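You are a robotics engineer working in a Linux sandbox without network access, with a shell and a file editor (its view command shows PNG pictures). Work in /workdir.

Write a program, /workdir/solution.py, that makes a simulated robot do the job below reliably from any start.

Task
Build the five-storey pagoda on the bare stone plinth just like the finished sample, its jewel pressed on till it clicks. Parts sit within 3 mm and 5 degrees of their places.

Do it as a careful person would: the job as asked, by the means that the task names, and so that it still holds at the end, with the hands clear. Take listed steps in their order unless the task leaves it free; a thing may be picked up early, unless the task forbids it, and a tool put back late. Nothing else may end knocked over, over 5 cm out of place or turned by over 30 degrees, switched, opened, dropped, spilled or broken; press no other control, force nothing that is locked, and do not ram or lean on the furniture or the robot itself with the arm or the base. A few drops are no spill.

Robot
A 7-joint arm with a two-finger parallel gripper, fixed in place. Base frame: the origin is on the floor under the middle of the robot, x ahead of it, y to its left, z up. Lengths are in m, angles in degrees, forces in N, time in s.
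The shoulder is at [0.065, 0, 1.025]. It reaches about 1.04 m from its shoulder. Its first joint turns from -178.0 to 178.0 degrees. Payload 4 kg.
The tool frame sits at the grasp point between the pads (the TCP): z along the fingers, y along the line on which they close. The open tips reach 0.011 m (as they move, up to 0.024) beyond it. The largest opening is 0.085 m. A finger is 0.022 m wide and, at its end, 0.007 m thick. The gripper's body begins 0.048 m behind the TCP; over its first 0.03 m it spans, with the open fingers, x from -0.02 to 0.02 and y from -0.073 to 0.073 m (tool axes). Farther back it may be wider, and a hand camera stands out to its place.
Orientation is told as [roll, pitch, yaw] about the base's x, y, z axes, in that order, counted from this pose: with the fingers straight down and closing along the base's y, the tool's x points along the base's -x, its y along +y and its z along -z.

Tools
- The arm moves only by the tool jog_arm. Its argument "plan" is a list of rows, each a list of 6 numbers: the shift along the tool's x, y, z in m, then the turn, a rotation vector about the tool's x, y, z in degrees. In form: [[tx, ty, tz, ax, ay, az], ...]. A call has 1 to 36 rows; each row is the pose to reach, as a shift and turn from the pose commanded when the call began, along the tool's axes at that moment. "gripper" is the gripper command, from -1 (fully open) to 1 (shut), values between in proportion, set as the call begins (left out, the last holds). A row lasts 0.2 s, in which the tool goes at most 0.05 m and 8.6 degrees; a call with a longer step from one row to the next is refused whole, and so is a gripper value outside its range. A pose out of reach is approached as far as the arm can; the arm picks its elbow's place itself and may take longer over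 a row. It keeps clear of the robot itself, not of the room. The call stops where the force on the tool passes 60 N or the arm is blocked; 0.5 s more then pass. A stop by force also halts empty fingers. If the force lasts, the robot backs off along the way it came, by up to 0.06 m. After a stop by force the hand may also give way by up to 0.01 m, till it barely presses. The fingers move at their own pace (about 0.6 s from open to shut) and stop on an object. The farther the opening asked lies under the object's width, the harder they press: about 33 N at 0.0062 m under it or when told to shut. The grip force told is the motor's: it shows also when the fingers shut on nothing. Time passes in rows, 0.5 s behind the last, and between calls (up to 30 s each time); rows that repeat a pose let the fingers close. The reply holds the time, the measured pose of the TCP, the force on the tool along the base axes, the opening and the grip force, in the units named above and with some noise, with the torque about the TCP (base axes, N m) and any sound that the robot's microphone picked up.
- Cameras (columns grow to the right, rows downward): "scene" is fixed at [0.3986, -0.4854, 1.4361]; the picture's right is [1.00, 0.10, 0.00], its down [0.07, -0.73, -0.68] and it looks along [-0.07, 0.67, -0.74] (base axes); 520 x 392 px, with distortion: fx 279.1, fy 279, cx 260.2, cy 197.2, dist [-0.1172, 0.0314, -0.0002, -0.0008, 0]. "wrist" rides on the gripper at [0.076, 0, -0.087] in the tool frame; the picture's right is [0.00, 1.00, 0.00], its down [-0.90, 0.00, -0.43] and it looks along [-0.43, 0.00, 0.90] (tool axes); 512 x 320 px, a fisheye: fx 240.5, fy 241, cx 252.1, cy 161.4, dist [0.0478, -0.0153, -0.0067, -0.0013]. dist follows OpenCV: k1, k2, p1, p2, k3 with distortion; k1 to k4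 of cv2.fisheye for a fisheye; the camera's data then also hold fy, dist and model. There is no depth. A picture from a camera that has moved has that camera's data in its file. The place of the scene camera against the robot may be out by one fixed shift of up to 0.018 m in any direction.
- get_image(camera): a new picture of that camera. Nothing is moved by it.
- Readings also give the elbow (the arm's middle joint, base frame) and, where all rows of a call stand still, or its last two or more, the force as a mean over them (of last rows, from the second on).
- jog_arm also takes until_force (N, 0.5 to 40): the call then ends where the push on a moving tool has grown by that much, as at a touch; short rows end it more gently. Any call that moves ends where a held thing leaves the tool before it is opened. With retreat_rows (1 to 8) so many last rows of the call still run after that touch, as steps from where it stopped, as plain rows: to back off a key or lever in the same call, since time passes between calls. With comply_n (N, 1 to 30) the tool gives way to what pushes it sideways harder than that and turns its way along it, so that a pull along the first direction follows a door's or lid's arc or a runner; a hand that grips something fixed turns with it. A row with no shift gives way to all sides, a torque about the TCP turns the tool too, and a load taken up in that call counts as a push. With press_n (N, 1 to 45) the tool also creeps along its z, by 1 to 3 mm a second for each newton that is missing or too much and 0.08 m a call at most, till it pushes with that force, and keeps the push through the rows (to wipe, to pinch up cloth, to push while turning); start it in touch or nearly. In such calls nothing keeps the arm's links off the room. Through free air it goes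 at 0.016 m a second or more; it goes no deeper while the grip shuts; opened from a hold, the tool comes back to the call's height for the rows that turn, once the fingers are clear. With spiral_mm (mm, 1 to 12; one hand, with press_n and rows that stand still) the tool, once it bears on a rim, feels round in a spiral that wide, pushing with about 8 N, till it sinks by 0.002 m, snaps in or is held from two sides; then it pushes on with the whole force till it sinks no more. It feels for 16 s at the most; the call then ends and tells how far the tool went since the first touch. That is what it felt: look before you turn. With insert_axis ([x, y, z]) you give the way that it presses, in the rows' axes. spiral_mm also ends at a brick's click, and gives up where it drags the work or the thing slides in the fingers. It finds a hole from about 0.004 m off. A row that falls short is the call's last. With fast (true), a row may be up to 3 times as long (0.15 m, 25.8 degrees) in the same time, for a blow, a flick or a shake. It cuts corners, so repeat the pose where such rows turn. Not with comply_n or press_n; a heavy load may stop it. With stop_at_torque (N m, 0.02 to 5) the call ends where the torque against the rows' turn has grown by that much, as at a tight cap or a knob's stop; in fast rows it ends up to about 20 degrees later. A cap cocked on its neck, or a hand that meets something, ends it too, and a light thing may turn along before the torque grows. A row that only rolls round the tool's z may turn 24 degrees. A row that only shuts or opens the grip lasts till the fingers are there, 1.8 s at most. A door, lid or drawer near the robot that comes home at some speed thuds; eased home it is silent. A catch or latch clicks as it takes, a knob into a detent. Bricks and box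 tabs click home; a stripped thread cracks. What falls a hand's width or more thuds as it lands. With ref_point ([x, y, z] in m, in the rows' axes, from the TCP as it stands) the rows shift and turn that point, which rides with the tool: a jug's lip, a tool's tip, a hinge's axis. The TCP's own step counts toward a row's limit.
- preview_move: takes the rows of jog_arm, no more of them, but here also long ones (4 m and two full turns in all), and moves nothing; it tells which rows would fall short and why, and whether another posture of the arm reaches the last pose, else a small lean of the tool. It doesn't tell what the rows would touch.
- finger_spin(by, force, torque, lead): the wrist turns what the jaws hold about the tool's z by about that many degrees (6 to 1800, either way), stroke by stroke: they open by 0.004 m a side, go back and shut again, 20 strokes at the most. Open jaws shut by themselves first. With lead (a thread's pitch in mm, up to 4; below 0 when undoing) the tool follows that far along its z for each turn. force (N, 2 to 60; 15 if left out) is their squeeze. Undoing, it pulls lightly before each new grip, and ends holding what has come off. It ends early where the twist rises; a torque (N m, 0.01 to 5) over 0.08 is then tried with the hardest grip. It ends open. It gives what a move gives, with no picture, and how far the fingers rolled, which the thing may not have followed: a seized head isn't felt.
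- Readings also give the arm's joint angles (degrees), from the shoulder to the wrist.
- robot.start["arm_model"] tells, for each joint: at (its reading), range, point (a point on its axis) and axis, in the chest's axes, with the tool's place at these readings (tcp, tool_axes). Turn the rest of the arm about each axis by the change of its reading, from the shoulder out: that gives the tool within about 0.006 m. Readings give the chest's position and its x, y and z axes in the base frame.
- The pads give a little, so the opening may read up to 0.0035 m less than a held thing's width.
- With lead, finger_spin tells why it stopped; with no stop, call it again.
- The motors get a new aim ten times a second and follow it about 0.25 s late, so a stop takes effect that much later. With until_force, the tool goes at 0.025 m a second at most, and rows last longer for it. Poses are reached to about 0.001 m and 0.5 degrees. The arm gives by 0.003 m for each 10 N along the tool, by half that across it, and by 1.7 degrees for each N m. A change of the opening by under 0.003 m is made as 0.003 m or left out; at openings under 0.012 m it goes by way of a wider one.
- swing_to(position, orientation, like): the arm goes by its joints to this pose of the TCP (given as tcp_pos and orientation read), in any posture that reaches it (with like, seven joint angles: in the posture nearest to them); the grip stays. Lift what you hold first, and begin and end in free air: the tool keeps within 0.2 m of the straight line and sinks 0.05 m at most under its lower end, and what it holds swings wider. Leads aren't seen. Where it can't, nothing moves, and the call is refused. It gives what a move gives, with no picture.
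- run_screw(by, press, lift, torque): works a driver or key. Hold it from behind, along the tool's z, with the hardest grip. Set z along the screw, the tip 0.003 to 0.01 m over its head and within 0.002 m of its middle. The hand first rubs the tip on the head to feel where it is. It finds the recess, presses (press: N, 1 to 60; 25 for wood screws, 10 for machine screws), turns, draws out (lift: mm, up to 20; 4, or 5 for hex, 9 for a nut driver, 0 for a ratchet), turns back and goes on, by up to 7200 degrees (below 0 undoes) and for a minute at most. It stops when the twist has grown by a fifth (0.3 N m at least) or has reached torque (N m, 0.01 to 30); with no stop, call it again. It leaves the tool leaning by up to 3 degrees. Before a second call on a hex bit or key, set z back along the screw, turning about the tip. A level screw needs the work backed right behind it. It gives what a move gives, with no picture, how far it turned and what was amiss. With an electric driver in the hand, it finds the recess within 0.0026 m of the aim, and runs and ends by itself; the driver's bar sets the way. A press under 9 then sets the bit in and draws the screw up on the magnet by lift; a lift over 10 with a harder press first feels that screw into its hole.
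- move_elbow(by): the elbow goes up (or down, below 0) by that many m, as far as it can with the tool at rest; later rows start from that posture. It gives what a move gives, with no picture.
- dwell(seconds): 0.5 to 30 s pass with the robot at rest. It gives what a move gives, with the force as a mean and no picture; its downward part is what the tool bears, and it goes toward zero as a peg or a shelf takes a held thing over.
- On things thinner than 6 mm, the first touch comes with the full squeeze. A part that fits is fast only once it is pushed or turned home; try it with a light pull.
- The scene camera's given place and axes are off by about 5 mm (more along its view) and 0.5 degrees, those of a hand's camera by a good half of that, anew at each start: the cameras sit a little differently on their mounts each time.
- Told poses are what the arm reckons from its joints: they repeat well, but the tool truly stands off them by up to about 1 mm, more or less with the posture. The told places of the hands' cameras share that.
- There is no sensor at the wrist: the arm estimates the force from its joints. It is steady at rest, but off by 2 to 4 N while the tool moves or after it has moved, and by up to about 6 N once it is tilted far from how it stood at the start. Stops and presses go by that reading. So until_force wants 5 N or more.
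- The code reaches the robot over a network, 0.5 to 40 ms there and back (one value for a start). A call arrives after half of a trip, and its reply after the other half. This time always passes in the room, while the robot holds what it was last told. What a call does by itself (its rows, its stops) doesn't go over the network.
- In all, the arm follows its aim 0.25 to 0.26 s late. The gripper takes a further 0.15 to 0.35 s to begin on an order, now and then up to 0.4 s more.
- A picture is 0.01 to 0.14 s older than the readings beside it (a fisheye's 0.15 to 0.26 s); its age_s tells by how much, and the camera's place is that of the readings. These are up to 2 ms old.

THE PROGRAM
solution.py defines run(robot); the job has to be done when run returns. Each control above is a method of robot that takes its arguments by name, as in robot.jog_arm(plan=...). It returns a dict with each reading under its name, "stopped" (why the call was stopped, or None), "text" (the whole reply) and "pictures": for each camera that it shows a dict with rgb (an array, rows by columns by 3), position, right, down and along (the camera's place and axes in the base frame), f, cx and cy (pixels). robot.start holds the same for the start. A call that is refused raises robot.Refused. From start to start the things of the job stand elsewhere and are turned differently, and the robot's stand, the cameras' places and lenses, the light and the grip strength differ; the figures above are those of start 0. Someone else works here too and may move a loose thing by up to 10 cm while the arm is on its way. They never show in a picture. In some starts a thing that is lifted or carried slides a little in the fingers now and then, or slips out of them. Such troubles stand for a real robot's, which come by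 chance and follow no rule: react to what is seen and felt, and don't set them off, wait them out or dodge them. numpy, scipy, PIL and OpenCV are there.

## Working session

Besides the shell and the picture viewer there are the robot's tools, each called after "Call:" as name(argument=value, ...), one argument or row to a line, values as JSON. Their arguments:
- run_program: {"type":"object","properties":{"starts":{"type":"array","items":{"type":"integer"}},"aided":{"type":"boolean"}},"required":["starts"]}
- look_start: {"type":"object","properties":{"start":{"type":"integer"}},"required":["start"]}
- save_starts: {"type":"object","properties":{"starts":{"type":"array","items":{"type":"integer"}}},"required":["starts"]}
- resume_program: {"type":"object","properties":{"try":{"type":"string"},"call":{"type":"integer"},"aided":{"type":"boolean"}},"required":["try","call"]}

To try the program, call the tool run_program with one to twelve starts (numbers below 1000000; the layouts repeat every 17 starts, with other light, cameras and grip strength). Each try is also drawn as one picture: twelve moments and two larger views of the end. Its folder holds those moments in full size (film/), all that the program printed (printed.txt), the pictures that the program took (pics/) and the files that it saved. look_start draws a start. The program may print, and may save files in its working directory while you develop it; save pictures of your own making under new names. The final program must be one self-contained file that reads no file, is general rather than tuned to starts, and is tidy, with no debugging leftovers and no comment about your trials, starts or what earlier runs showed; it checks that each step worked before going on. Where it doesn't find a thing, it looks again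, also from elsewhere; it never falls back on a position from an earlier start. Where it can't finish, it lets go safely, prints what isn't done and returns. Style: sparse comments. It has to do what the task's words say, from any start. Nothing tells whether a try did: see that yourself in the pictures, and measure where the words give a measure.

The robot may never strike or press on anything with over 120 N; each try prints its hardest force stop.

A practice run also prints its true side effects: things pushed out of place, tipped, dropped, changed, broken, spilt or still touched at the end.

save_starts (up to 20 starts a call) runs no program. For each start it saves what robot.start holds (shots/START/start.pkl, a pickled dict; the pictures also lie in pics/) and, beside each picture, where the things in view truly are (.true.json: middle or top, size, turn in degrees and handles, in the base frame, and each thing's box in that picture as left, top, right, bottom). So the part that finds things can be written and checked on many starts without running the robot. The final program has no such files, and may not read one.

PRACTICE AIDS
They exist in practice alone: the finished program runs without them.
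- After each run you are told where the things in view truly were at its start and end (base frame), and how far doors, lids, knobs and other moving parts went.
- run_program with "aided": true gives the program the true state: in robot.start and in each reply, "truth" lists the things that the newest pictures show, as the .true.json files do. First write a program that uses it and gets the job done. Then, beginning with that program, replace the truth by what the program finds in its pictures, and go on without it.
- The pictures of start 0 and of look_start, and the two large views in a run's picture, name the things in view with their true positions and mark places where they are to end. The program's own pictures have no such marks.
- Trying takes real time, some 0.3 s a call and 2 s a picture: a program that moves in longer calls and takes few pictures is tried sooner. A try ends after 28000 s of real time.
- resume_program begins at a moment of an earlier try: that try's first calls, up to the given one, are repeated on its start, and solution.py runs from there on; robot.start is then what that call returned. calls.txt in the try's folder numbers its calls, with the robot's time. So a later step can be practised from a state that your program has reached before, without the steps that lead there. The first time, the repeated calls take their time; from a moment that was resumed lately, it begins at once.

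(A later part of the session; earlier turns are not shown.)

```bash
cd /workdir; cat dev/p5_find.py dev/p6_bench.py
```

```text
# ---------------------------------------------------------------- finding things

class Ground:
    """A map of the table top: the bare mat, its borders, and where tall things stand."""
    CELL, HALF, TALL = 0.005, 1.2, 0.34

    def __init__(self, views, table):
        marks = np.arange(-self.HALF, self.HALF, self.CELL)
        self.cells = np.stack(np.meshgrid(marks, marks, [table], indexing="ij"), axis=-1)[:, :, 0]
        self.bare, self.seen = np.zeros((2, len(marks), len(marks)), bool)
        for view in views:
            pixels = view.project(self.cells)
            shown = view.inside(pixels) & (np.linalg.norm(self.cells - view.eye, axis=-1) < 2 * (view.eye[2] - table))
            u, v = np.round(pixels[shown]).astype(int).T
            self.bare[shown] |= view.mat[v, u]
            self.seen[shown] |= ~view.covered()[v, u]
        labels = ndimage.label(grow(self.bare, 2))[0]
        if not labels.any():
            raise Setback("the table was not seen")
        self.bare &= labels == 1 + np.bincount(labels.ravel())[1:].argmax()
        points = self.cells[self.bare]
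        angles = azimuth(points.mean(axis=0)) + np.arange(-45, 45, 0.25)
        depths = np.array([heading(angle) for angle in angles]) @ points.T
        self.facing = angles[np.argmin(depths.mean(axis=1) - np.percentile(depths, 2, axis=1))]
        self.out, self.across = heading(self.facing), heading(self.facing + 90)
        self.near = np.percentile(points @ self.out, 2) - 0.005
        self.ends = np.percentile(points @ self.across, [0.3, 99.7]) + [-0.003, 0.003]
        self.mark_tall([])

    def inset(self, points):
        """How far points lie inside the front and the ends of the mat."""
        side = points[..., :3] @ self.across
        return np.min([points[..., :3] @ self.out - self.near, side - self.ends[0], self.ends[1] - side], axis=0)

    def mark_tall(self, discs):
        """Takes for tall what hides the mat from the back on, but for these (place, radius) discs."""
        depth = self.cells @ self.out - self.near
        hidden = (self.inset(self.cells) > 0.015) & ~self.bare & (self.seen | (depth > 0.2))
        for place, radius in discs:
            hidden &= np.linalg.norm((self.cells - place)[..., :2], axis=-1) > radius
        labels = ndimage.label(~grow(~hidden, 4))[0]
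        tall = grow(np.isin(labels, labels[depth > 0.45]) & (labels > 0), 6) & hidden
        self.room = (ndimage.distance_transform_edt(~tall) - ndimage.distance_transform_edt(tall)) * self.CELL

    def lookup(self, layer, points):
        index = np.clip(np.round((points[..., :2] + self.HALF) / self.CELL).astype(int), 0, len(layer) - 1)
        return layer[index[..., 0], index[..., 1]]

    def distance(self, points, table):
        """From the tall things, which narrow a little as they rise."""
        height = points[..., 2] - table
        aside = np.maximum(self.lookup(self.room, points) + 0.09 * np.minimum(height, self.TALL), 0)
        return np.hypot(aside, np.maximum(height - self.TALL, 0))

    def open_share(self, place, radius):
        ring = place + np.array([heading(a) for a in range(0, 360, 10)]) * radius
        on_mat = self.inset(ring) > 0
        return self.lookup(self.bare, ring)[on_mat].sum() / max(on_mat.sum(), 1)


@dataclass
class Spot:
    """A coloured patch on the table."""
    view: View
    mask: np.ndarray
    shown: np.ndarray   # where in the view it could have been made out
    colour: int
    place: np.ndarray
    doubt: float        # below 1 if it was seen whole and from near by
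    other_views: tuple = ()


def spots_in(views, ground, table, known):
    """The patches that no known part accounts for, each in its best view."""
    spots = []
    for view in views:
        inset, blind = ground.inset(view.on_level(view.pixels, table)), view.covered()
        shown = (inset > -0.04) & ~blind & ~grow(view.paint([(1, solid) for solid in known]), 3)
        rim = (inset < 0.006) & (view.colour == WARM) & (view.yellow < GOLDEN)
        free = shown & ~rim
        for colour in (RED, GREEN, WARM):
            patches = ndimage.binary_fill_holes(~grow(~grow((view.colour == colour) & free, 1), 1))
            labels, count = ndimage.label(patches)
            for label in np.flatnonzero(np.bincount(labels.ravel())[1:] > 25) + 1:
                mask = hull_of(labels == label) if colour == RED else labels == label
                place = view.on_level(view.pixels[mask].mean(axis=0), table + 0.018)
                distance = np.linalg.norm(place - view.eye)
                size = np.sqrt(mask.sum()) * distance / view.focus[0]
                if not 0.009 < size < 0.13 or np.linalg.norm(place - SHOULDER) > 1.05 or ground.inset(place) < -0.015:
                    continue
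                free &= ~grow(mask, 1)
                cut = 0.8 * (grow(mask, 2) & blind).any() + 0.2 * (grow(mask, 2) & ~shown).any()
                if max(ground.open_share(place, radius) for radius in (0.03, 0.05, 0.09)) > 0.4:
                    doubt = distance ** 2 / (view.eye[2] - table) / 0.36 + cut
                    spots.append(Spot(view, mask, shown, colour, place, doubt))
    best = []
    for spot in sorted(spots, key=lambda spot: spot.doubt):
        if not any(other.view is not spot.view and covers(other, spot) for other in best):
            best.append(spot)
    return best


def covers(better, spot):
    """Whether a spot is only another sight of a better one."""
    points = spot.view.on_level(spot.view.pixels[spot.mask], spot.place[2])
    pixels = better.view.project(points)
    u, v = np.clip(np.round(pixels).astype(int), 0, better.view.size - 1).T
    return np.linalg.norm(better.place - spot.place) < 0.02 or grow(better.mask, 3)[v, u].mean() > 0.3


def shape_of(view, part, T):
    return view.paint([(COLOUR[material] != NEUTRAL, solid) for material, solid in posed(part, T)]) > 0


def filled_share(view, part, T, others):
    """How much of a part's shape shows colour; 1 if the shape is mostly hidden."""
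    shape = shape_of(view, part, T)
    shown = shape & ~view.covered(others)
    return (view.colour[shown] != NEUTRAL).mean() if shown.sum() > 0.5 * shape.sum() else 1.0


def overlap(a, b):
    return (a & b).sum() / max((a | b).sum(), 1)


def slack(part, shift, turn, rise=0.01):
    """How far an upright part may be off, in mm and degrees."""
    return spread(shift, shift, rise, 0.01, 0.01, turn if part.square else 0.01)


def fit_on_table(views, part, T, shift, reaches):
    """Slides and turns a part on the table, whichever way up it is."""
    base = footing(part, T)
    rest = np.linalg.inv(base) @ T
    sigma = spread(shift, shift, 0.5, 0.01, 0.01, 3 * shift) if on_side(T) else slack(part, shift, 2 * shift)
    found = fit(views, posed(part, rest), base, sigma, reaches)
    return Fit(found.pose @ rest, found.quality, found.sought)


def match(spot, part, table, rest):
    """How well a part that rests in this way explains a spot, from 0 to 1, and its pose."""
    view = spot.view

    def shape(T):
        return shape_of(view, part, T) & spot.shown

    def centred(yaw):
        T = upright([*spot.place[:2], table], yaw) @ rest
        for _ in range(4):
            pixels = view.pixels[shape(T)]
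            step = spot.place - view.on_level(pixels.mean(axis=0), spot.place[2]) if len(pixels) else np.zeros(3)
            T = shifted(T, step)
            if np.linalg.norm(step) < 0.002:
                break
        return T

    colour = next(COLOUR[material] for material, _ in part.layers if COLOUR[material] != NEUTRAL)
    if colour != spot.colour or not 0.45 < shape(centred(0)).sum() / spot.mask.sum() < 1.9:
        return 0, None
    yaws = range(0, 360 if on_side(rest) else 90 if part.square else 1, 15)
    best = max(yaws, key=lambda yaw: overlap(shape(centred(yaw)), spot.mask))
    reaches = (8, 6) * bool(spot.other_views) + (4, 3, 2.5, 2)
    fits = [fit_on_table([view, *spot.other_views], part, centred(yaw), 5, reaches)
            for yaw in ((best, best + 180) if on_side(rest) else (best,))]
    found = max(fits, key=lambda found: found.quality)
    score = (found.quality + overlap(shape(found.pose), spot.mask)) / 2
    if colour == WARM and (np.percentile(view.yellow[spot.mask], 70) > GOLDEN) != (part.layers[-1][0] == "gold"):
        score *= 0.7
    if spot.other_views: print("   match", part.name, "%.2f q %.2f" % (score, found.quality), "lean %.0f" % lean_of(rest), show(footing(part, found.pose)))  # DBG
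    return score, found.pose


def identify(spots, parts, table, handled):
    """The poses of the parts that were found among the spots. Spots with more views may be fallen parts."""
    def best_match(spot, part):
        results = [match(spot, part, table, np.eye(4))]
        for rest in part.fallen() * bool(spot.other_views):
            score, T = match(spot, part, table, rest)
            results.append((score - (0.01 if part in handled else 0.12), T))
        return max(results, key=lambda result: result[0])

    if not spots or not parts:
        return {}
    matches = [[best_match(spot, part) for part in parts] for spot in spots]
    scores = np.array([[score for score, _ in row] for row in matches])
    pairs = zip(*linear_sum_assignment(np.maximum(scores - 0.5, 0), maximize=True))
    return {parts[k]: matches[i][k][1] for i, k in pairs if scores[i, k] > 0.55}


def calibrate(views, poses, table):
    """Finds how the camera sits on the hand, and the table's height, from many sights of the square parts."""
    parts = [part for part in poses if part.kind in ("plinth", "roof", "storey")]
    sights = [(i, k) for i, view in enumerate(views) for k, part in enumerate(parts)
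              if np.linalg.norm(poses[part][:3, 3] - view.eye) < 0.3]
    sigma = np.r_[spread(3, 3, 3, 0.4, 0.4, 0.4), 0.01, [0.01, 0.01, 0.1] * len(parts), [0.3 * MM] * 3 * len(views)]

    def pose(x, i, k):
        dx, dy, turn = x[7 + 3 * k:10 + 3 * k]
        sway = x[7 + 3 * len(parts):].reshape(-1, 3)[i]
        T = poses[parts[k]]
        return upright(np.r_[T[:2, 3] + [dx, dy], table + x[6]] + sway, yaw_of(T) + np.degrees(turn))

    def misfit(x):
        for view in views:
            view.remount(x[:6])
        return np.concatenate([e.misfit(pose(x, i, k)) for e, (i, k) in zip(edges, sights)]) * 0.4

    x = np.zeros(len(sigma))
    for reach in (9, 6, 4, 2.5, 2):
        for view in views:
            view.remount(x[:6])
        edges = [Edges(views[i], parts[k].layers, pose(x, i, k), reach, (), views[i].covered()) for i, k in sights]
        x = settle(misfit, x, sigma, reach / 10)
    print("calib", x[:7] * 1000, "rms", np.median(np.abs(misfit(x))) / 0.4, len(sights), "sway", x[7 + 3 * len(parts):].std() * 1000)  # DBG
    return x[:6], table + x[6]


# ---------------------------------------------------------------- the workbench

def near_any(place, others):
    return any(np.linalg.norm(place - other) < 0.03 for other in others)


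def overview(facing):
    return hand_at(SHOULDER + heading(facing) * 0.45 + UP * 0.03, facing, 25)


@dataclass
class Load:
    """A part in the fingers."""
    part: Part
    width: float
    origin: np.ndarray          # the tool's pose when it was taken
    hold: np.ndarray            # its pose in the tool frame
    sight: np.ndarray = None    # the same, as the camera makes it out
    quality: float = 0          # of that sight


class Bench:
    """Knows where everything is, keeps that up to date, and moves the arm clear of it."""

    def __init__(self, robot):
        self.robot, self.arm = robot, Arm(robot)
        self.scene = robot.start["pictures"]["scene"]
        self.table, self.mount = TABLE_GUESS, np.zeros(6)
        self.tint = self.ground = None
        self.surveyed = False
        self.poses = {}         # of the parts that stand on the table or on the tower
        self.built = []
        self.handled = set()
        self.load = None
        self.hint = None        # where a lost part is likely to be
        self.strays = []        # places of patches that are no part
        self.tower_views = []   # taken since the last part went on
        self.tower_in_doubt = False
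        self.bumps = 0

    def space(self, without=()):
        all_known = len(self.poses) + (self.load is not None) == len(KIT)
        floor = self.table + (0.002 if all_known else 0.085)
        placed = [(part, T) for part, T in self.poses.items() if part not in without]
        return Space(self.table, floor, self.ground, np.array(self.scene["position"]), placed)

    def spheres(self):
        hand = hand_spheres(self.arm.opening)
        return hand if self.load is None else np.r_[hand, load_spheres(self.load.part, self.load.hold)]

    def layers(self, parts):
        return [layer for part in parts if part in self.poses for layer in posed(part, self.poses[part])]

    def solids(self, parts):
        return [solid for _, solid in self.layers(parts)]

    def holding(self):
        return self.load is not None and not self.arm.dropped and self.arm.opening > self.load.width - 0.004

    def check_grip(self):
        if self.load is not None and not self.holding():
            raise Setback(f"the {self.load.part.name} slipped out")

    def move(self, way, step=0.03):
        arrived = self.arm.follow(way, step)
        print("   go", np.array(way[-1]), len(way), self.arm.reading["joint angles"], self.arm.reading["stopped"] or "")  # DBG
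        self.check_grip()
        if not arrived:
            self.bumps += bool(self.arm.reading["stopped"])
            raise (Setback if self.bumps < 3 else Trouble)("the arm did not arrive")

    def go(self, tool):
        radius = None if self.load is None else 1.1 * self.load.part.half
        self.move(self.space().route(stance_of(self.arm.tool), stance_of(tool), self.spheres(), radius))

    def picture(self):
        return self.robot.get_image(camera="wrist")["pictures"]["wrist"], hand_solids(self.arm.tool, self.arm.opening)

    def look(self):
        picture, hand = self.picture()
        return View(picture, self.tint, self.mount, hand)

    def look_at(self, place, standoff=0.1, turn=0, tilt=5):
        """Takes a picture of a place from an easy, clear pose near the one asked for."""
        tools, wishes = [], []
        for swing, slope, extra in product(range(-120, 121, 20), range(0, 51, 10), (0, 0.03, 0.07, 0.13, 0.2)):
            tool = hand_at(place, azimuth(place) + swing, slope)
            tools.append(tool @ frame([-0.015, 0, -standoff - extra]))
            wishes.append(abs(swing - turn) / 80 + abs(slope - tilt) / 25 + extra / 0.04)
        costs = self.space().cost(tools, self.spheres(), 0.03) + wishes
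        if costs.min() > 100:
            raise Setback("no clear viewpoint")
        self.go(tools[costs.argmin()])
        view = self.look()
        if standoff <= 0.1:
            view.aim = place
        return view

    def view_table(self, facing):
        """Gives a map of the table that is in view from here, and the views of it, if red storeys stand on it."""
        self.arm.sweep(overview(facing))
        picture, hand = self.picture()
        self.tint = mat_tint(picture["rgb"])
        views = [View(picture, self.tint, self.mount, hand)]
        facing = Ground(views, self.table).facing
        for side in (0, -25, 25):
            self.arm.sweep(overview(facing + side))
            views.append(self.look())
        ground = Ground(views, self.table)
        spots = spots_in(views, ground, self.table, [])
        if sum(spot.colour == RED for spot in spots) < 3:
            raise Setback("no storeys in view")
        ground.mark_tall([(spot.place, 0.05) for spot in spots])
        return ground, views

    def find_table(self):
        arm, along = self.arm, np.array(self.scene["along"])
        arm.follow([stance_of(shifted(arm.tool, UP * max(0, 1.06 - arm.tool[2, 3])))])
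        arm.grip(FULL_OPENING)
        arm.unwind(overview(azimuth(arm.tool[:3, 3])))
        aim = azimuth(self.scene["position"] + along * (self.table - self.scene["position"][2]) / along[2])
        for turn in (0, 40, -40, 80, -80):
            with suppress(Setback):
                return self.view_table(aim + turn)
        raise Trouble("the table was not found")

    def survey(self):
        self.ground, wide = self.find_table()
        views = list(wide)
        self.sort_out(views)
        self.search(PLINTH)
        plinth = self.poses[PLINTH][:3, 3] + UP * 0.02
        for turn, tilt in ((90, 0), (40, 30), (-40, 30), (-90, 0)):
            with suppress(Setback):
                views.append(self.look_at(plinth, 0.09, turn, tilt))
        self.mount, self.table = calibrate(views[len(wide):], self.poses, self.table)
        for view in views:
            view.remount(self.mount)
        self.ground, self.poses = Ground(views, self.table), {}
        self.sort_out(views)
        self.ground.mark_tall([(T[:3, 3], part.radius) for part, T in self.poses.items()])
        for part in KIT:
            self.search(part)
        self.ground.mark_tall([(T[:3, 3], part.radius) for part, T in self.poses.items()])
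        self.built, self.surveyed = [PLINTH], True

    def sort_out(self, views):
        """Looks closely at each patch that no known part accounts for, and notes which part it is."""
        visited = [view.aim for view in views if view.aim is not None]
        while True:
            spots = spots_in(views, self.ground, self.table, self.solids(KIT))
            unclear = [spot.place for spot in spots if spot.doubt > 1 and not near_any(spot.place, visited)]
            if not unclear:
                break
            visited.append(min(unclear, key=lambda place: np.linalg.norm(place - self.arm.tool[:3, 3])))
            with suppress(Setback):
                views.append(self.look_at(visited[-1]))
        clear = [spot for spot in spots if spot.doubt < 1.4]
        if self.built and len(self.poses) > len(KIT) - 4:
            for spot in clear:
                with suppress(Setback):
                    spot.other_views = [self.look_at(spot.place, 0.07, turn, 0) for turn in (-50, 50)]
        found = identify(clear, [part for part in KIT if part not in self.poses], self.table, self.handled)
        self.poses.update(found)
        print("  sorted", len(views), len(spots), len(clear), [p.name for p in found])  # DBG

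    def search(self, part):
        """Looks for a part where it was lost, then all over the table from changing viewpoints."""
        ground = self.ground
        middle, front = ([ground.out * (ground.near + depth) + ground.across * side + UP * self.table
                          for side in np.linspace(ground.ends[0] + 0.18, ground.ends[1] - 0.18, count)]
                         for depth, count in ((0.13, 4), (-0.02, 6)))
        rounds = [([self.hint], 0.17, 0), ([self.hint], 0.15, 70)] if self.hint is not None else []
        rounds += [(middle, 0.2, 0), (front[::-1], 0.14, 0), (middle, 0.16, 50), (middle[::-1], 0.16, -50)]
        for places, standoff, turn in rounds:
            if part in self.poses:
                return
            views = []
            for place in places:
                with suppress(Setback):
                    views.append(self.look_at(place, standoff, turn, 15))
                    self.forget_moved(views[-1])
            self.sort_out(views)
        if part not in self.poses:
            raise Trouble(f"the {part.name} was not found on the table")

    def forget_moved(self, view):
        """Strikes off the loose parts whose places are in plain view and empty."""
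        for part in [part for part in self.poses if part not in self.built]:
            T = self.poses[part]
            if np.linalg.norm(T[:3, 3] - view.eye) > 0.4 or not view.inside(view.project(T[:3, 3]), 25):
                continue
            if filled_share(view, part, T, self.solids(other for other in KIT if other is not part)) < 0.35:
                print("  moved", part.name)  # DBG
                self.hint = self.poses.pop(part)[:3, 3]

    def check_surroundings(self, part, view):
        """Strikes off all loose parts if something new stands near this one."""
        place = self.poses[part][:3, 3]
        for spot in spots_in([view], self.ground, self.table, self.solids(KIT)):
            print("  stray", spot.place, spot.mask.sum(), spot.doubt)  # DBG
            if np.linalg.norm(spot.place - place) < part.radius + 0.08 and not near_any(spot.place, self.strays):
                self.strays.append(spot.place)
                self.poses, self.hint = {known: self.poses[known] for known in self.built}, None
                raise Setback(f"something new stands near the {part.name}")
```

```bash
cd /workdir; cat dev/p2_vision.py; cat dev/dbg.py dev/resume.py dev/build.py; tail -30 runs/032_start125/trace.txt; ls runs/032_start125
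```

```text
# ---------------------------------------------------------------- pictures

NEUTRAL, WARM, RED, GREEN = range(4)
COLOUR = {"wood": WARM, "gold": WARM, "red": RED, "green": GREEN, "slate": NEUTRAL, "stone": NEUTRAL}
GOLDEN = 0.48   # gold is yellower than this (log of green over blue), wood is paler


def grow(mask, pixels):
    kernel = cv2.getStructuringElement(cv2.MORPH_ELLIPSE, (2 * pixels + 1,) * 2)
    return cv2.dilate(mask.astype(np.uint8), kernel) > 0


def hull_of(mask):
    return cv2.fillConvexPoly(np.uint8(mask), cv2.convexHull(cv2.findNonZero(np.uint8(mask))), 1) > 0


def mat_tint(rgb):
    """The colour of the table's mat: that of the even patch which surrounds the most coloured things."""
    soft = np.log(cv2.GaussianBlur(rgb.astype(np.float32), (0, 0), 1.5) + 8)
    light = soft[..., 1]
    labels = ndimage.label(~grow((np.hypot(*np.gradient(light)) > 0.022) | (light < np.log(50)), 1))[0]
    best, most = None, 2
    for label in np.flatnonzero(np.bincount(labels.ravel())[1:] > 3000) + 1:
        patch, hull = rgb[labels == label].astype(np.float32) + 1, hull_of(labels == label)
        tint = np.median(patch / patch[:, 1:2], axis=0)
        things = ndimage.label(~grow((soft - np.log(tint)) @ [1, 0, -1] < 0.3, 1))[0]
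        count = len(np.setdiff1d(things[hull], things[~hull]))
        if count > most:
            best, most = tint, count
    if best is None:
        raise Setback("the mat was not seen")
    return best


class View:
    """A fisheye picture, balanced so that the mat is grey, with the hand that was in it."""

    def __init__(self, picture, tint, mount, hand):
        self.image = picture["rgb"].astype(np.float32) / tint
        self.size = np.array(self.image.shape[1::-1])
        u, _, v = np.linalg.svd(np.array([picture[axis] for axis in ("right", "down", "along")], float).T)
        self.told = frame(picture["position"], u @ v)
        self.focus = np.array([picture["f"], picture["fy"]], float)
        self.middle = np.array([picture["cx"], picture["cy"]], float)
        self.dist = np.array(picture["dist"], float)
        self.hand, self.load, self.aim = hand, (), None
        self.remount(mount)
        self.sort_colours()
        self.image[self.glare()] = 235, 200, 90
        self.restore_wood(picture["rgb"])
        self.sort_colours()

    def sort_colours(self):
        r, g, b = np.log(cv2.GaussianBlur(self.image, (0, 0), 0.7) + 12).transpose(2, 0, 1)
        self.colour = np.full(r.shape, NEUTRAL, np.uint8)
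        self.colour[(r - b > 0.3) & (g - b > 0.12) & (r - g > -0.05)] = WARM
        sheen = g > np.log(120)
        self.colour[(r - g > 0.33) & (r - g > 1.1 * (g - b)) | sheen & (r - g > 0.17) & (r - g > 2.2 * (g - b))] = RED
        self.colour[(g - r > 0.25) | sheen & (g - r > 0.1) & (g - b > 0.03)] = GREEN
        self.yellow = g - b

    def glare(self):
        """Where gold shines white: small bright patches that border on deep yellow."""
        light = self.image[..., 1]
        labels, count = ndimage.label((light > max(185, 1.3 * np.median(light))) & (self.colour == NEUTRAL))
        around = cv2.dilate(labels.astype(np.float32), np.ones((7, 7), np.uint8)).astype(int) * (labels == 0)
        border, golden = (np.bincount(around[where], minlength=count + 1) for where in (around > 0, self.yellow > GOLDEN))
        shines = (golden > 0.03 * border) & (np.bincount(labels.ravel()) < 3000) & (np.arange(count + 1) > 0)
        return shines[labels]

    def restore_wood(self, raw):
        """Gives overexposed wood its red and green back, going by its blue."""
        labels = ndimage.label((raw[..., 0] > 250) & (raw[..., 1] > 230))[0]
        white = np.bincount(labels.ravel(), raw[..., 2].ravel() > 243) > 0.2 * np.bincount(labels.ravel())
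        washed = (labels > 0) & (self.image @ [0, 1, -1] > np.where(white, 30, 10)[labels])
        self.image[washed] = np.maximum(self.image[washed], self.image[washed][:, 2:] * [1.55, 1.35, 1])

    def remount(self, mount):
        camera = self.told @ nudge(mount)
        self.eye, self.axes = camera[:3, 3], camera[:3, :3]

    def bend(self, angle):
        return angle * np.polyval(np.r_[self.dist[::-1], 1], angle * angle)

    def project(self, points):
        q = (points - self.eye) @ self.axes
        r = np.hypot(q[..., 0], q[..., 1]) + 1e-12
        angle = np.minimum(np.arctan2(r, q[..., 2]), 1.45)
        return q[..., :2] * (self.bend(angle) / r)[..., None] * self.focus + self.middle

    def on_level(self, pixels, z):
        x = (np.asarray(pixels, float) - self.middle) / self.focus
        r = np.linalg.norm(x, axis=-1, keepdims=True) + 1e-12
        angles = np.linspace(0, 1.45, 300)
        angle = np.interp(r, self.bend(angles), angles)
        rays = np.concatenate([x / r * np.sin(angle), np.cos(angle)], axis=-1) @ self.axes.T
        return self.eye + rays * ((z - self.eye[2]) / np.minimum(rays[..., 2:], -0.02))

    def inside(self, pixels, margin=3):
        in_frame = np.all((pixels >= margin) & (pixels <= self.size - 1 - margin), axis=-1)
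        return in_frame & (np.linalg.norm((pixels - self.middle) / self.focus, axis=-1) < 1.04)

    def paint(self, layers, canvas=None):
        """Draws (value, convex solid) pairs, later ones over earlier ones."""
        canvas = np.zeros(self.colour.shape, np.uint8) if canvas is None else canvas
        for value, vertices in layers:
            hull = Silhouette(self, vertices, vertices.mean(axis=0))
            rim = self.project(hull.points(np.arange(0, hull.lengths.sum(), 1.0))[0])
            cv2.fillPoly(canvas, [np.round(rim * 16).astype(np.int32)], int(value), shift=4)
        return canvas

    def covered(self, solids=()):
        """Where the hand or one of these solids hides the view."""
        return self.paint([(1, solid) for solid in solids], self.blind.copy()) > 0

    @cached_property
    def pixels(self):
        return np.stack(np.meshgrid(*map(np.arange, self.size)), axis=-1)

    @cached_property
    def blind(self):
        return self.paint([(1, solid) for solid in self.hand], (~self.inside(self.pixels, 1)).astype(np.uint8))

    @cached_property
    def mat(self):
        """Where the bare mat shows: wide, even patches of its own grey."""
        soft = np.log(cv2.GaussianBlur(self.image, (0, 0), 1.5) + 8)
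        r, g, b = soft.transpose(2, 0, 1)
        even = (np.hypot(*np.gradient(g)) < 0.022) & (np.abs(r - b) < 0.06) & (np.abs(r + b - 2 * g) < 0.07)
        even = ~grow(~even | (g < np.log(50)) | (g > np.log(256)) | self.covered(), 1)
        count, labels, stats, _ = cv2.connectedComponentsWithStats(even.astype(np.uint8), connectivity=4)
        areas = stats[:, cv2.CC_STAT_AREA]
        warmth, light = (np.bincount(labels.ravel(), x.ravel(), count) / np.maximum(areas, 1) for x in (r - b, g))
        good = (np.abs(warmth) < 0.038) & (areas > 400) & (np.arange(count) > 0)
        main = np.argmax(areas * good)
        return grow((good & (np.abs(light - light[main]) < 0.3) & (areas > areas[main] / 12))[labels], 3)


class Silhouette:
    """The outline of a convex solid, in a pinhole view that is aimed at a point."""

    def __init__(self, view, vertices, aim):
        along = (aim - view.eye) / np.linalg.norm(aim - view.eye)
        right = np.cross(view.axes[:, 1], along)
        right /= np.linalg.norm(right)
        self.view, self.basis = view, np.array([right, np.cross(along, right), along]).T
        flat = self.flatten(vertices)
        order = cv2.convexHull(flat.astype(np.float32), returnPoints=False)[:, 0]
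        self.starts, self.ends = vertices[order], vertices[np.roll(order, -1)]
        sides = flat[np.roll(order, -1)] - flat[order]
        self.lengths = np.linalg.norm(sides, axis=1) + 1e-9
        self.normals = sides[:, ::-1] * [1, -1] / self.lengths[:, None]
        self.offsets = (flat[order] * self.normals).sum(axis=1)

    def flatten(self, points):
        q = (points - self.view.eye) @ self.basis
        return q[:, :2] / np.maximum(q[:, 2:], 1e-3) * self.view.focus[0]

    def points(self, distances):
        """Points along the outline, their tangents, and whether they are clear of the corners."""
        marks = np.r_[0, np.cumsum(self.lengths)]
        side = np.clip(np.searchsorted(marks, distances) - 1, 0, len(self.lengths) - 1)
        run, length = distances - marks[side], self.lengths[side]
        tangents = self.ends[side] - self.starts[side]
        smooth = (length < 8) | (np.minimum(run, length - run) > 1.5)
        return self.starts[side] + tangents * (run / length)[:, None], tangents, smooth

    def outside_by(self, points):
        return (self.flatten(points) @ self.normals.T - self.offsets).max(axis=1)


def outline(view, layers, beneath, covered):
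    """Visible points where the colour changes at a layer's edge: points, tangents, kinds of edge."""
    aim = layers[-1][1].mean(axis=0)
    stack = list(beneath) + list(layers)
    hulls = [Silhouette(view, vertices, aim) for _, vertices in stack]
    found = []
    for k in range(len(beneath), len(stack)):
        material, hull = stack[k][0], hulls[k]
        if COLOUR[material] == NEUTRAL:
            continue
        points, tangents, keep = hull.points(np.arange(0.75, hull.lengths.sum(), 1.5))
        if material == "red":   # the windows of a wall that is seen aslant blur its lower edge
            low, high = sorted(stack[k][1][[0, 4]], key=lambda corner: corner[2])
            wall = high - low
            keep &= (wall[2] < 0.01) | ((points - low) @ wall > 0.1 * wall @ wall) | (hull.outside_by(points + wall) < -16)
        behind = np.full(len(points), NEUTRAL)
        for q, other in enumerate(hulls):
            gap = other.outside_by(points)
            if q > k:
                keep &= gap > 1.5
            elif q < k:
                behind[gap < 0] = COLOUR[stack[q][0]]
                keep &= (COLOUR[stack[q][0]] == NEUTRAL) | (np.abs(gap) > 1.5)
        pixels = view.project(points)
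        keep &= (behind != COLOUR[material]) & view.inside(pixels, 5)
        u, v = np.round(pixels[keep]).astype(int).T
        keep[keep] = ~covered[v, u]
        kinds = np.where(behind == RED, NEUTRAL, COLOUR[material])
        found.append((points[keep], tangents[keep], kinds[keep]))
    return [np.concatenate(column) for column in zip(*found)]


# For each kind of edge, the two colour channels whose difference drops going outward (first: wood on red).
CONTRAST = np.array([(1, 0), (0, 2), (0, 1), (1, 0)])


def find_edges(view, points, tangents, kinds, reach):
    """Seeks each edge along its normal. Gives where it is, the normal, and whether it was found."""
    pixels = view.project(points)
    along = view.project(points + tangents * 1e-3) - pixels
    along /= np.linalg.norm(along, axis=1, keepdims=True) + 1e-12
    normals = along[:, ::-1] * [1, -1]
    steps = np.arange(-reach - 1.5, reach + 1.6, 0.25)
    profiles = 0
    for shift in (-0.7, 0, 0.7):
        at = ((pixels + along * shift)[:, None] + normals[:, None] * steps[:, None]).astype(np.float32)
        profiles = profiles + cv2.remap(view.image, at[..., 0], at[..., 1], cv2.INTER_CUBIC) / 3
    rows = np.arange(len(points))
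    high, low = (np.maximum(profiles[rows, :, channel], 0) for channel in CONTRAST[kinds].T)
    ratio = (high - low) / (high + low + 30)
    drop, steps = ratio[:, :-8] - ratio[:, 8:], steps[4:-4]
    peak = (drop * np.exp(-0.5 * (steps / (1.5 * reach)) ** 2)).argmax(axis=1)
    level = high - low * np.where(kinds == NEUTRAL, 0, 1.25)[:, None]
    slope = (level[:, :-6] - level[:, 6:])[:, 1:-1] * (np.abs(steps - steps[peak, None]) <= 1.5)
    slope = np.maximum(slope - 0.5 * slope.max(axis=1, keepdims=True), 0)
    offset = (slope * steps).sum(axis=1) / (slope.sum(axis=1) + 1e-9)
    return pixels + normals * offset[:, None], normals, (drop[rows, peak] > 0.045) & (slope.sum(axis=1) > 0)


class Edges:
    """The edges of a part as they were found in one view."""

    def __init__(self, view, layers, T, reach, beneath, covered):
        points, tangents, kinds = outline(view, [(m, apply(T, v)) for m, v in layers], beneath, covered)
        self.view, self.sought = view, len(points)
        self.points, self.pixels, self.normals = np.zeros((0, 3)), np.zeros((0, 2)), np.zeros((0, 2))
        if self.sought:
            pixels, normals, found = find_edges(view, points, tangents, kinds, reach)
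            self.points = apply(np.linalg.inv(T), points[found])
            self.pixels, self.normals = pixels[found], normals[found]

    def misfit(self, T):
        return ((self.view.project(apply(T, self.points)) - self.pixels) * self.normals).sum(axis=1)


def settle(misfit, x, sigma, scale):
    """One robust least-squares step on parameters that are believed to be 0 within sigma."""
    r = misfit(x)
    J = np.array([(misfit(x + step) - r) / 1e-5 for step in np.eye(len(x)) * 1e-5]).T
    dx = np.zeros(len(x))
    for round_ in range(8):
        weights = 0.5 / (1 + ((r + J @ dx) / (scale * (3 if round_ < 2 else 1))) ** 2)
        dx = -np.linalg.solve((J.T * weights) @ J + np.diag(sigma ** -2), (J.T * weights) @ r + x / sigma ** 2)
    return x + dx


@dataclass
class Fit:
    pose: np.ndarray
    quality: float      # the share of the outline that lies on an edge
    sought: int


def fit(views, layers, T, sigma, reaches=(6, 4, 2.5, 2), beneath=()):
    """Moves a model, within sigma along its own axes, till its outline lies on the edges in the views."""
    covers = [view.covered(view.load) for view in views]
    x = np.zeros(6)
    for reach in reaches:
        edges = [Edges(view, layers, T @ nudge(x), reach, beneath, cover) for view, cover in zip(views, covers)]

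        def misfit(step):
            return np.concatenate([e.misfit(T @ nudge(step)) for e in edges])

        x = settle(misfit, x, sigma, reach / 4)
    sought = sum(e.sought for e in edges)
    return Fit(T @ nudge(x), np.exp(-(misfit(x) / 0.9) ** 2).sum() / max(sought, 12), sought)


import pickle, sys, io, builtins
np.set_printoptions(precision=2, suppress=True, linewidth=200)
_TXT = []
def print(*a):
    s = ' '.join(str(x) for x in a); _TXT.append(s)
    if not s.startswith((' ', '==', '{')): builtins.print(s)
def show(T): return '%s %s' % (np.round(T[:3, 3] * 1000, 1), np.round(Rotation.from_matrix(T[:3, :3]).as_euler('xyz', degrees=True), 1))
def report(arm, tag, want=None):
    r = arm.reading
    err = '' if want is None else '%s %s' % ((np.array(r['tcp_pos']) - want[:3, 3]) * 1000, (stance_of(arm.tool) - stance_of(want))[3:])
    extra = {k: v for k, v in r.items() if k not in ('tcp_pos','orientation','contact_force','mean force','opening','gripper_force','stopped','text','t','pictures','truth','wrist_torque','joint angles','elbow','chest position','chest axes') and not k.startswith(('joints allow','stopped'))}
    print('  ', tag, err, 'F', r['contact_force'], 'open', r['opening'], r['gripper_force'], (r['stopped'] or '')[:45], extra or '')
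class Recorder:
    def __init__(s, robot): s.r = robot; s.start = robot.start; s.Refused = robot.Refused; s.last = robot.start; s.log = []; s.n = globals().get('CALL0', 0); s.snaps = {}
    def __getattr__(s, name):
        f = getattr(s.r, name)
        def call(**kw):
            r = f(**kw); s.n += 1
            if name == 'get_image':
                fr = sys._getframe(1); names = []
                while fr is not None and len(names) < 6: names.append(fr.f_code.co_name); fr = fr.f_back
                print('   pic', len(s.log), 'call', s.n)
                s.log.append(('/'.join(names[1:]), {'pictures': {'wrist': r['pictures']['wrist']}, 'truth': r.get('truth'), 'poses': {p.name: T.copy() for p, T in B[0].poses.items()}, 'built': len(B[0].built), 'load': B[0].load and (B[0].load.part.name, B[0].load.hold, B[0].load.sight, B[0].load.quality)}, {k: v for k, v in s.last.items() if k not in ('pictures', 'truth')}))
            elif 'tcp_pos' in r:
                s.last = r
                for l in r['text'].split('\n'):
                    if 'sound' in l or 'heard' in l: print('   SOUND', l)
            return r
        return call
    def snapshot(s, b):
        g = {k: v for k, v in vars(b.ground).items() if k not in ('cells', 'room')}
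        s.snaps[s.n] = pickle.dumps(dict(scene={k: v for k, v in b.scene.items() if k != 'rgb'}, tint=b.tint, mount=b.mount, table=b.table, ground=g, poses={p.name: T for p, T in b.poses.items()}, built=len(b.built), hint=b.hint))
        print('  snap', s.n)
    def save(s, b):
        pickle.dump(s.snaps, open('snaps.pkl', 'wb'))
        pickle.dump(s.log, open('log.pkl', 'wb')); open('trace.txt', 'w').write('\n'.join(_TXT) + '\n')
        pickle.dump(dict(tint=b.tint, mount=b.mount, table=b.table, poses={p.name: T for p, T in b.poses.items()}), open('state.pkl', 'wb'))
B = []
_init = Bench.__init__
def _new(self, robot): _init(self, robot); B.append(self)
Bench.__init__ = _new
# usage: python dev/resume.py runs/X call [extra.py]  -> builds solution.py that goes on from that snapshot
import sys,pickle,zlib,base64,subprocess
S=pickle.load(open(sys.argv[1]+'/snaps.pkl','rb')); n=int(sys.argv[2])
open('/tmp/res.py','w').write('''import zlib,base64
CALL0=%d
_S=pickle.loads(zlib.decompress(base64.b64decode(%r)))
_init2=Bench.__init__
def _new2(self,robot):
    robot.start=dict(robot.start,pictures=dict(scene=_S['scene'])); _init2(self,robot)
Bench.__init__=_new2
def _survey(self):
    by={p.name:p for p in KIT}
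    self.tint,self.mount,self.table,self.hint=_S['tint'],_S['mount'],_S['table'],_S['hint']
    self.poses={by[k]:T for k,T in _S['poses'].items()}; self.built=KIT[:_S['built']]; self.surveyed=True
    g=self.ground=Ground.__new__(Ground); vars(g).update(_S['ground'])
    marks=np.arange(-g.HALF,g.HALF,g.CELL); g.cells=np.stack(np.meshgrid(marks,marks,[self.table],indexing="ij"),axis=-1)[:,:,0]
    g.mark_tall([(T[:3,3],p.radius) for p,T in self.poses.items()])
Bench.survey=_survey
'''%(n,base64.b64encode(zlib.compress(S[n])).decode()))
subprocess.run(['python','dev/build.py','/tmp/res.py']+sys.argv[3:])
import glob,sys,os
H=os.path.dirname(os.path.abspath(__file__))
src=''.join(open(f).read() for f in sorted(glob.glob(H+'/p[0-9]*.py')))
if 'final' in sys.argv: src=''.join(l for l in src.splitlines(True) if '# DBG' not in l)
else: src+='\n\n'+open(H+'/dbg.py').read()
for a in sys.argv[1:]:
    if a.endswith('.py'): src+='\n\n'+open(a).read()
compile(src,'solution','exec'); open(H+'/../solution.py','w').write(src); print(len(src.splitlines()),'lines')
   pic 71 call 260
  top [532.7 375.9 944.7] [ 0.   0.  52.1] 0.89 22 was [531.7 376.1 944.7] [ 0.   0.  51.9]
  snap 260
== spire foot 458.3
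  plan [  2.55  28.   334.65  52.01   0.05]
   go [  0.87   0.09   0.84   0.    28.   -25.35] 3 [17.3, 68.0, 17.2, 36.0, 1.8, 54.5, -39.7] 
   pic 72 call 262
  fit [876.1  88.9 729.8] [ 0.   0.  64.9] 0.99 0.99 72
   go [  0.87   0.09   0.82   0.    28.   -25.09] 1 [17.2, 68.5, 17.0, 37.1, 1.5, 52.8, -39.9] 
   down [-0.08  0.73 -0.17] [ 0.2   0.1  -0.01] F [-0.1, -1.1, 2.0] open 0.0464 0.0  
   pic 73 call 267
  fit [876.1  88.9 729.8] [ 0.   0.  64.9] 0.00 0.00 121
Trying again: the spire foot is not where it was.
   go [ 0.8   0.08  0.88  0.   20.    6.24] 1 [5.9, 54.6, -0.4, 52.7, 0.2, 52.7, 0.0] 
   pic 74 call 271
   go [ 0.87  0.11  0.86 -0.   30.    7.88] 1 [7.6, 60.8, -0.4, 47.8, 0.4, 41.5, -0.1] 
   pic 75 call 273
   go [ 0.88  0.08  0.86  0.   30.   27.88] 1 [-3.3, 65.5, -14.5, 38.9, -1.1, 49.4, 29.2] 
   pic 76 call 275
   match spire foot 0.79 q 0.68 lean 0 [958.5 125.1 729.8] [ 0.  0. 59.]
   match spire foot 0.61 q 0.39 lean 90 [958.1 126.2 729.8] [ 0.   0.  46.1]
   match spire foot 0.64 q 0.42 lean 180 [956.8 124.2 729.8] [   0.     0.  -118.5]
   match spire foot 0.69 q 0.50 lean 140 [955.4 125.7 729.6] [  0.    0.  152.7]
  sorted 1 1 1 ['spire foot']
  snap 275
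== spire foot 481.6
  plan [277.78  56.   329.03 322.01   0.05]
Stopped: the hand cannot get at the spire foot.
   go [ 0.46  0.04  1.18  0.   25.    5.88] 1 [-4.2, -5.4, -8.9, 91.2, -1.4, 69.2, 0.9] 
Not done: put on the spire foot, put on the mast, put on the lotus collar, put on the nine-ring sleeve, put on the flame ornament, put on the jewel, press the jewel home.
calls.txt
film
film.png
log.pkl
pics
printed.txt
snaps.pkl
solution.py
state.pkl
trace.txt
```

```bash
cd /workdir; cat dev/sim.py | head -150; ls runs/032_start125/pics | tail -5; ls runs/032_start125/film
```

```text
# A crude offline stand-in for the robot: flat-shaded pictures, sticky fingers, chance drops. For control flow only.
import sys,os; sys.path.insert(0,os.path.dirname(os.path.abspath(__file__)))
import lib
from lib import *
exec(compile(open(lib.H+'/dbg.py').read(),'dbg.py','exec'),vars(lib))
RGB=dict(wood=(215,190,140),gold=(170,120,30),red=(170,45,30),green=(50,130,100),slate=(62,64,68),stone=(175,175,175),paper=(225,225,222),hand=(25,25,25))
class Refused(Exception): pass
class Sim:
    Refused=Refused
    def __init__(s,start,seed=0,slip=0.0,moves=0.0,events=None):
        s.rng=np.random.default_rng(seed); s.slip=slip; s.moves=moves; s.events=events or {}
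        st=pickle.load(open(f'{lib.H}/../shots/{start}/start.pkl','rb')); s.pic0=st['pictures']['wrist']
        s.tool=tool_frame(st); s.opening=0.085; s.force=0; s.t=0; s.held=None; s.clicked=False; s.notes=[]
        w=s.pic0; s.cam=np.linalg.inv(s.tool)@frame(w['position'],np.array([w[a] for a in('right','down','along')]).T)
        f=f'/tmp/simg{start}.pkl'
        if not os.path.exists(f):
            V=[v for t,v in oldviews(logof(start))]; G=Ground(V,0.73); P=identify(spots_in(V,G,0.73,[]),KIT,0.73,set()); T=truth(start)
            print('layout',start,'missing',[p.name for p in KIT if p not in P],'wrong',[p.name for p in P if p.name in T and np.hypot(*(np.array(T[p.name]['centre'][:2])-P[p][:2,3]))>0.008])
            pickle.dump((G.facing,G.near,G.ends,{p.name:T for p,T in P.items()}),open(f,'wb'))
        s.facing,s.near,s.ends,P=pickle.load(open(f,'rb')); s.out,s.across=heading(s.facing),heading(s.facing+90)
        T=truth(start)
        s.poses={p:upright([*T[p.name]['centre'][:2],0.73],T[p.name]['yaw']) if p.name in T else P.get(p.name,np.eye(4)) for p in KIT}
        for p in KIT:
            if s.poses[p][2,3]==0 or p.name not in T and any(q is not p and np.linalg.norm((U-s.poses[p])[:2,3])<0.02 for q,U in s.poses.items()): s.poses[p]=upright([0.4,0.3,0.73],0); s.notes=[]; s.throw(p,np.eye(4),0.1)
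        s.tower=[PLINTH]
        depth=max(T[:3,3]@s.out+p.radius for p,T in s.poses.items())+0.04; mid=s.ends.mean()
        s.paper=[np.array([s.out*d+s.across*(mid+a)+UP*(0.73+z) for d in(depth,depth+0.2) for a in (a0,a1) for z in(0,0.2)]) for a0,a1 in((-0.45,-0.08),(0.08,0.45))]
        s.rays=None; s.start=dict(s.reply(),pictures=dict(scene=st['pictures']['scene']))
    def reply(s,stopped=None,heard=None):
        e=Rotation.from_matrix(s.tool[:3,:3]@FINGERS_DOWN).as_euler('xyz',degrees=True)
        r={'t':round(s.t,1),'tcp_pos':s.tool[:3,3].round(4).tolist(),'orientation':e.round(1).tolist(),'opening':round(s.opening,4),'gripper_force':s.force,'contact_force':[0,0,0],'joint angles':[0,0,0,0,0,50,0],'stopped':stopped,'text':''}
        if heard: r['heard']=heard
        return r
    def get_image(s,camera):
        C=s.tool@s.cam; p=dict(s.pic0,position=C[:3,3],right=C[:3,0],down=C[:3,1],along=C[:3,2])
        v=View.__new__(View); v.size=np.array([512,320]); v.told=C; v.focus=np.array([p['f'],p['fy']])*2; v.middle=np.array([p['cx'],p['cy']])*2+0.5; v.dist=np.array(p['dist']); v.remount(np.zeros(6))
        v.colour=np.zeros((640,1024)); v.focus/=2; v.middle=(v.middle-0.5)/2
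        g=v.on_level(v.pixels,0.73); v.focus=v.focus*2; v.middle=v.middle*2+0.5
        d,a=g@s.out-s.near,g@s.across
        mat=(d>0)&(d<0.8)&(a>s.ends[0])&(a<s.ends[1])
        im=cv2.resize(np.where(mat[...,None],(140,140,140),(105,105,80)).astype(np.uint8),(1024,640))
        things=[[('paper',b)] for b in s.paper]+[[l for q in s.tower for l in posed(q,s.poses[q])]]+[posed(q,T) for q,T in s.poses.items() if q not in s.tower]
        things.sort(key=lambda L:-np.linalg.norm(L[0][1].mean(0)-v.eye)-(L[0][0]=='paper'))
        L=[l for L in things for l in L if (((l[1]-v.eye)@C[:3,2])>0.01).all()]+[('hand',h) for h in hand_solids(s.tool,s.opening)]
        lab=v.paint([(1+list(RGB).index(m),b) for m,b in L],np.zeros((640,1024),np.uint8))
        im[lab>0]=np.array(list(RGB.values()))[lab[lab>0]-1]
        p['rgb']=cv2.GaussianBlur(cv2.resize(im,(512,320),interpolation=cv2.INTER_AREA),(0,0),0.5)
        return dict(pictures=dict(wrist=p))
    def swing_to(s,position,orientation,like):
        s.tool=tool_frame(dict(tcp_pos=position,orientation=orientation)); return s.reply()
    def low(s,part,T): return min(b[:,2].min() for _,b in posed(part,T))
    def support(s,part,T):
        top=s.tower[-1]; seat=apply(s.poses[top],UP*top.rise); off=np.linalg.norm((T[:3,3]-seat)[:2])
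        if off<0.0025 and KIT.index(part)==len(s.tower): return seat[2],True
        if off<0.02: return max(b[:,2].max() for q in s.tower for _,b in posed(q,s.poses[q])),False
        return 0.73,False
    def free(s,part,xy):
        d,a=np.r_[xy,0]@s.out-s.near,np.r_[xy,0]@s.across
        return 0.04<d<0.26 and s.ends[0]+0.04<a<s.ends[1]-0.04 and all(np.linalg.norm(footing(q,T)[:2,3]-xy)>q.radius+max(part.radius,part.height/2)+0.005 for q,T in s.poses.items() if q is not part)
    def throw(s,part,rest,size):
        xy=s.poses[part][:2,3]
        for k in range(3000):
            to=xy+s.rng.normal(size=2)*size*(1+k/100)
            if s.free(part,to): break
        s.poses[part]=upright([*to,0.73],s.rng.uniform(0,360))@rest
        s.notes.append('t %.0f %s -> %s lean %.0f'%(s.t,part.name,to.round(3),lean_of(rest)))
    def release(s,fall):
        part=s.held[0]; s.held=None; T=s.poses[part]; z,seated=s.support(part,T); gap=s.low(part,T)-z
        if seated and lean_of(T)<5: s.poses[part]=upright([*T[:2,3],z],yaw_of(T)); s.tower.append(part); return
        if fall or z>0.731:
            if not fall: s.notes.append('BAD release of %s'%part.name)
            rests=[np.eye(4)]+part.fallen(); return s.throw(part,rests[s.rng.integers(len(rests))],0.015)
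        if gap>0.004: s.notes.append('BAD drop %.0f mm of %s'%(gap*1000,part.name))
        up=T[2,:3]; rests=[np.eye(4)]+part.fallen()
        base=footing(part,T); base[2,3]=0.73; s.poses[part]=base@min(rests,key=lambda R:abs(lean_of(R)-lean_of(T)))
        s.notes.append('t %.0f set down %s lean %.0f gap %.1f'%(s.t,part.name,lean_of(T),gap*1000))
    def shut(s):
        inv=np.linalg.inv(s.tool); s.force=33
        for part,T in s.poses.items():
            for _,b in posed(part,inv@T)[::-1 if part.kind=='roof' or part is MAST and lean_of(T)<45 else 1]:
                lo,hi=b.min(0),b.max(0)
                if lo[0]<0.011 and hi[0]>-0.011 and lo[2]<0.023 and hi[2]>-0.012 and abs(lo[1]+hi[1])/2<0.012 and hi[1]-lo[1]<s.opening+0.003:
                    H=inv@T; H[1,3]-=(lo[1]+hi[1])/2; s.held=part,H; s.opening=part.grip if lean_of(T)<45 else 2*part.half
                    if part in s.tower: s.tower.remove(part)
                    ev=s.events.get(part.name)
                    s.slip_at=s.t+(ev.pop(0) if ev else s.rng.uniform(1,12) if s.rng.random()<s.slip else 1e9); return
        s.opening=0
    def jog_arm(s,plan,gripper=None,until_force=None):
        plan=np.array(plan); d=np.diff(np.r_[np.zeros((1,6)),plan],axis=0)
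        if not 1<=len(plan)<=36 or np.linalg.norm(d[:,:3],axis=1).max()>0.05 or gripper is not None and abs(gripper)>1: raise Refused('step')
        if gripper is not None:
            want=(1-gripper)/2*0.085
            if want<1e-4: s.held or s.shut()
            else:
                if s.held: s.release(False)
                s.opening,s.force=want,0
        T0=s.tool; stop=heard=None
        if s.held is None and len(plan)>12 and s.rng.random()<s.moves:
            loose=[q for q in KIT[1:] if q not in s.tower and lean_of(s.poses[q])<5 and np.linalg.norm(s.poses[q][:3,3]-s.tool[:3,3])>0.15]+[PLINTH]*(len(s.tower)==1)
            if loose: s.throw(loose[0 if s.rng.random()<0.6 else s.rng.integers(len(loose))],np.eye(4),0.04)
        for row in plan:
            new=T0@nudge(np.r_[row[:3],np.radians(row[3:])]); s.t+=0.2
            if Rotation.from_matrix((np.linalg.inv(s.tool)@new)[:3,:3]).magnitude()>np.radians(8.6): raise Refused('turn')
            s.tool=new
            tips=apply(s.tool,np.array([(x,0,tip_reach(s.opening)) for x in(-0.011,0.011)])); sink=0.73-tips[:,2].min()
            if s.held:
                part=s.held[0]; T=s.tool@s.held[1]; z,seated=s.support(part,T); sink=max(sink,z-s.low(part,T))
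                if seated and part is JEWEL and sink>0 and (until_force or 99)>=s.events.get('click',8) and not s.clicked: s.clicked,heard=True,'snap'
            elif JEWEL in s.tower and s.opening==0:
                sink=s.poses[JEWEL][2,3]+JEWEL.height-tips[:,2].mean()
                if sink>0 and (until_force or 99)>=s.events.get('click',8) and not s.clicked: s.clicked,heard=True,'snap'
            if sink>0.0008:
                s.tool=shifted(s.tool,UP*sink); stop='force'
                if until_force is None: s.notes.append('BAD hit t %.0f'%s.t)
            if s.held:
                s.poses[s.held[0]]=s.tool@s.held[1]
                if s.t>s.slip_at: s.release(True); s.opening=0; stop='the thing left the tool'
            if stop: break
        s.t+=0.5
        return s.reply(stop,heard)
if __name__=='__main__':
    import tempfile
    start,seed=int(sys.argv[1]),int(sys.argv[2]); slip,moves=map(float,sys.argv[3:5]); ev=eval(sys.argv[5]) if len(sys.argv)>5 else {}
    d=f'/tmp/sim/{start}_{seed}'; os.makedirs(d,exist_ok=True); os.chdir(d)
    s=Sim(start,seed,slip,moves,ev); t0=time.time(); lib.run(s)
    print('\n'.join('   '+n for n in s.notes)); off=[np.linalg.norm((s.poses[q]-s.poses[PLINTH])[:2,3]) for q in s.tower]
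    print('RESULT',start,seed,'tower',len(s.tower),'clicked',s.clicked,'off %.1f'%(max(off)*1000),'t %.0f real %.0f'%(s.t,time.time()-t0))
311_wrist.png
313_wrist.json
313_wrist.png
315_wrist.json
315_wrist.png
00_0s.png
01_31s.png
02_52s.png
03_85s.png
04_116s.png
05_144s.png
06_172s.png
07_217s.png
08_276s.png
09_344s.png
10_406s.png
11_490s.png
```

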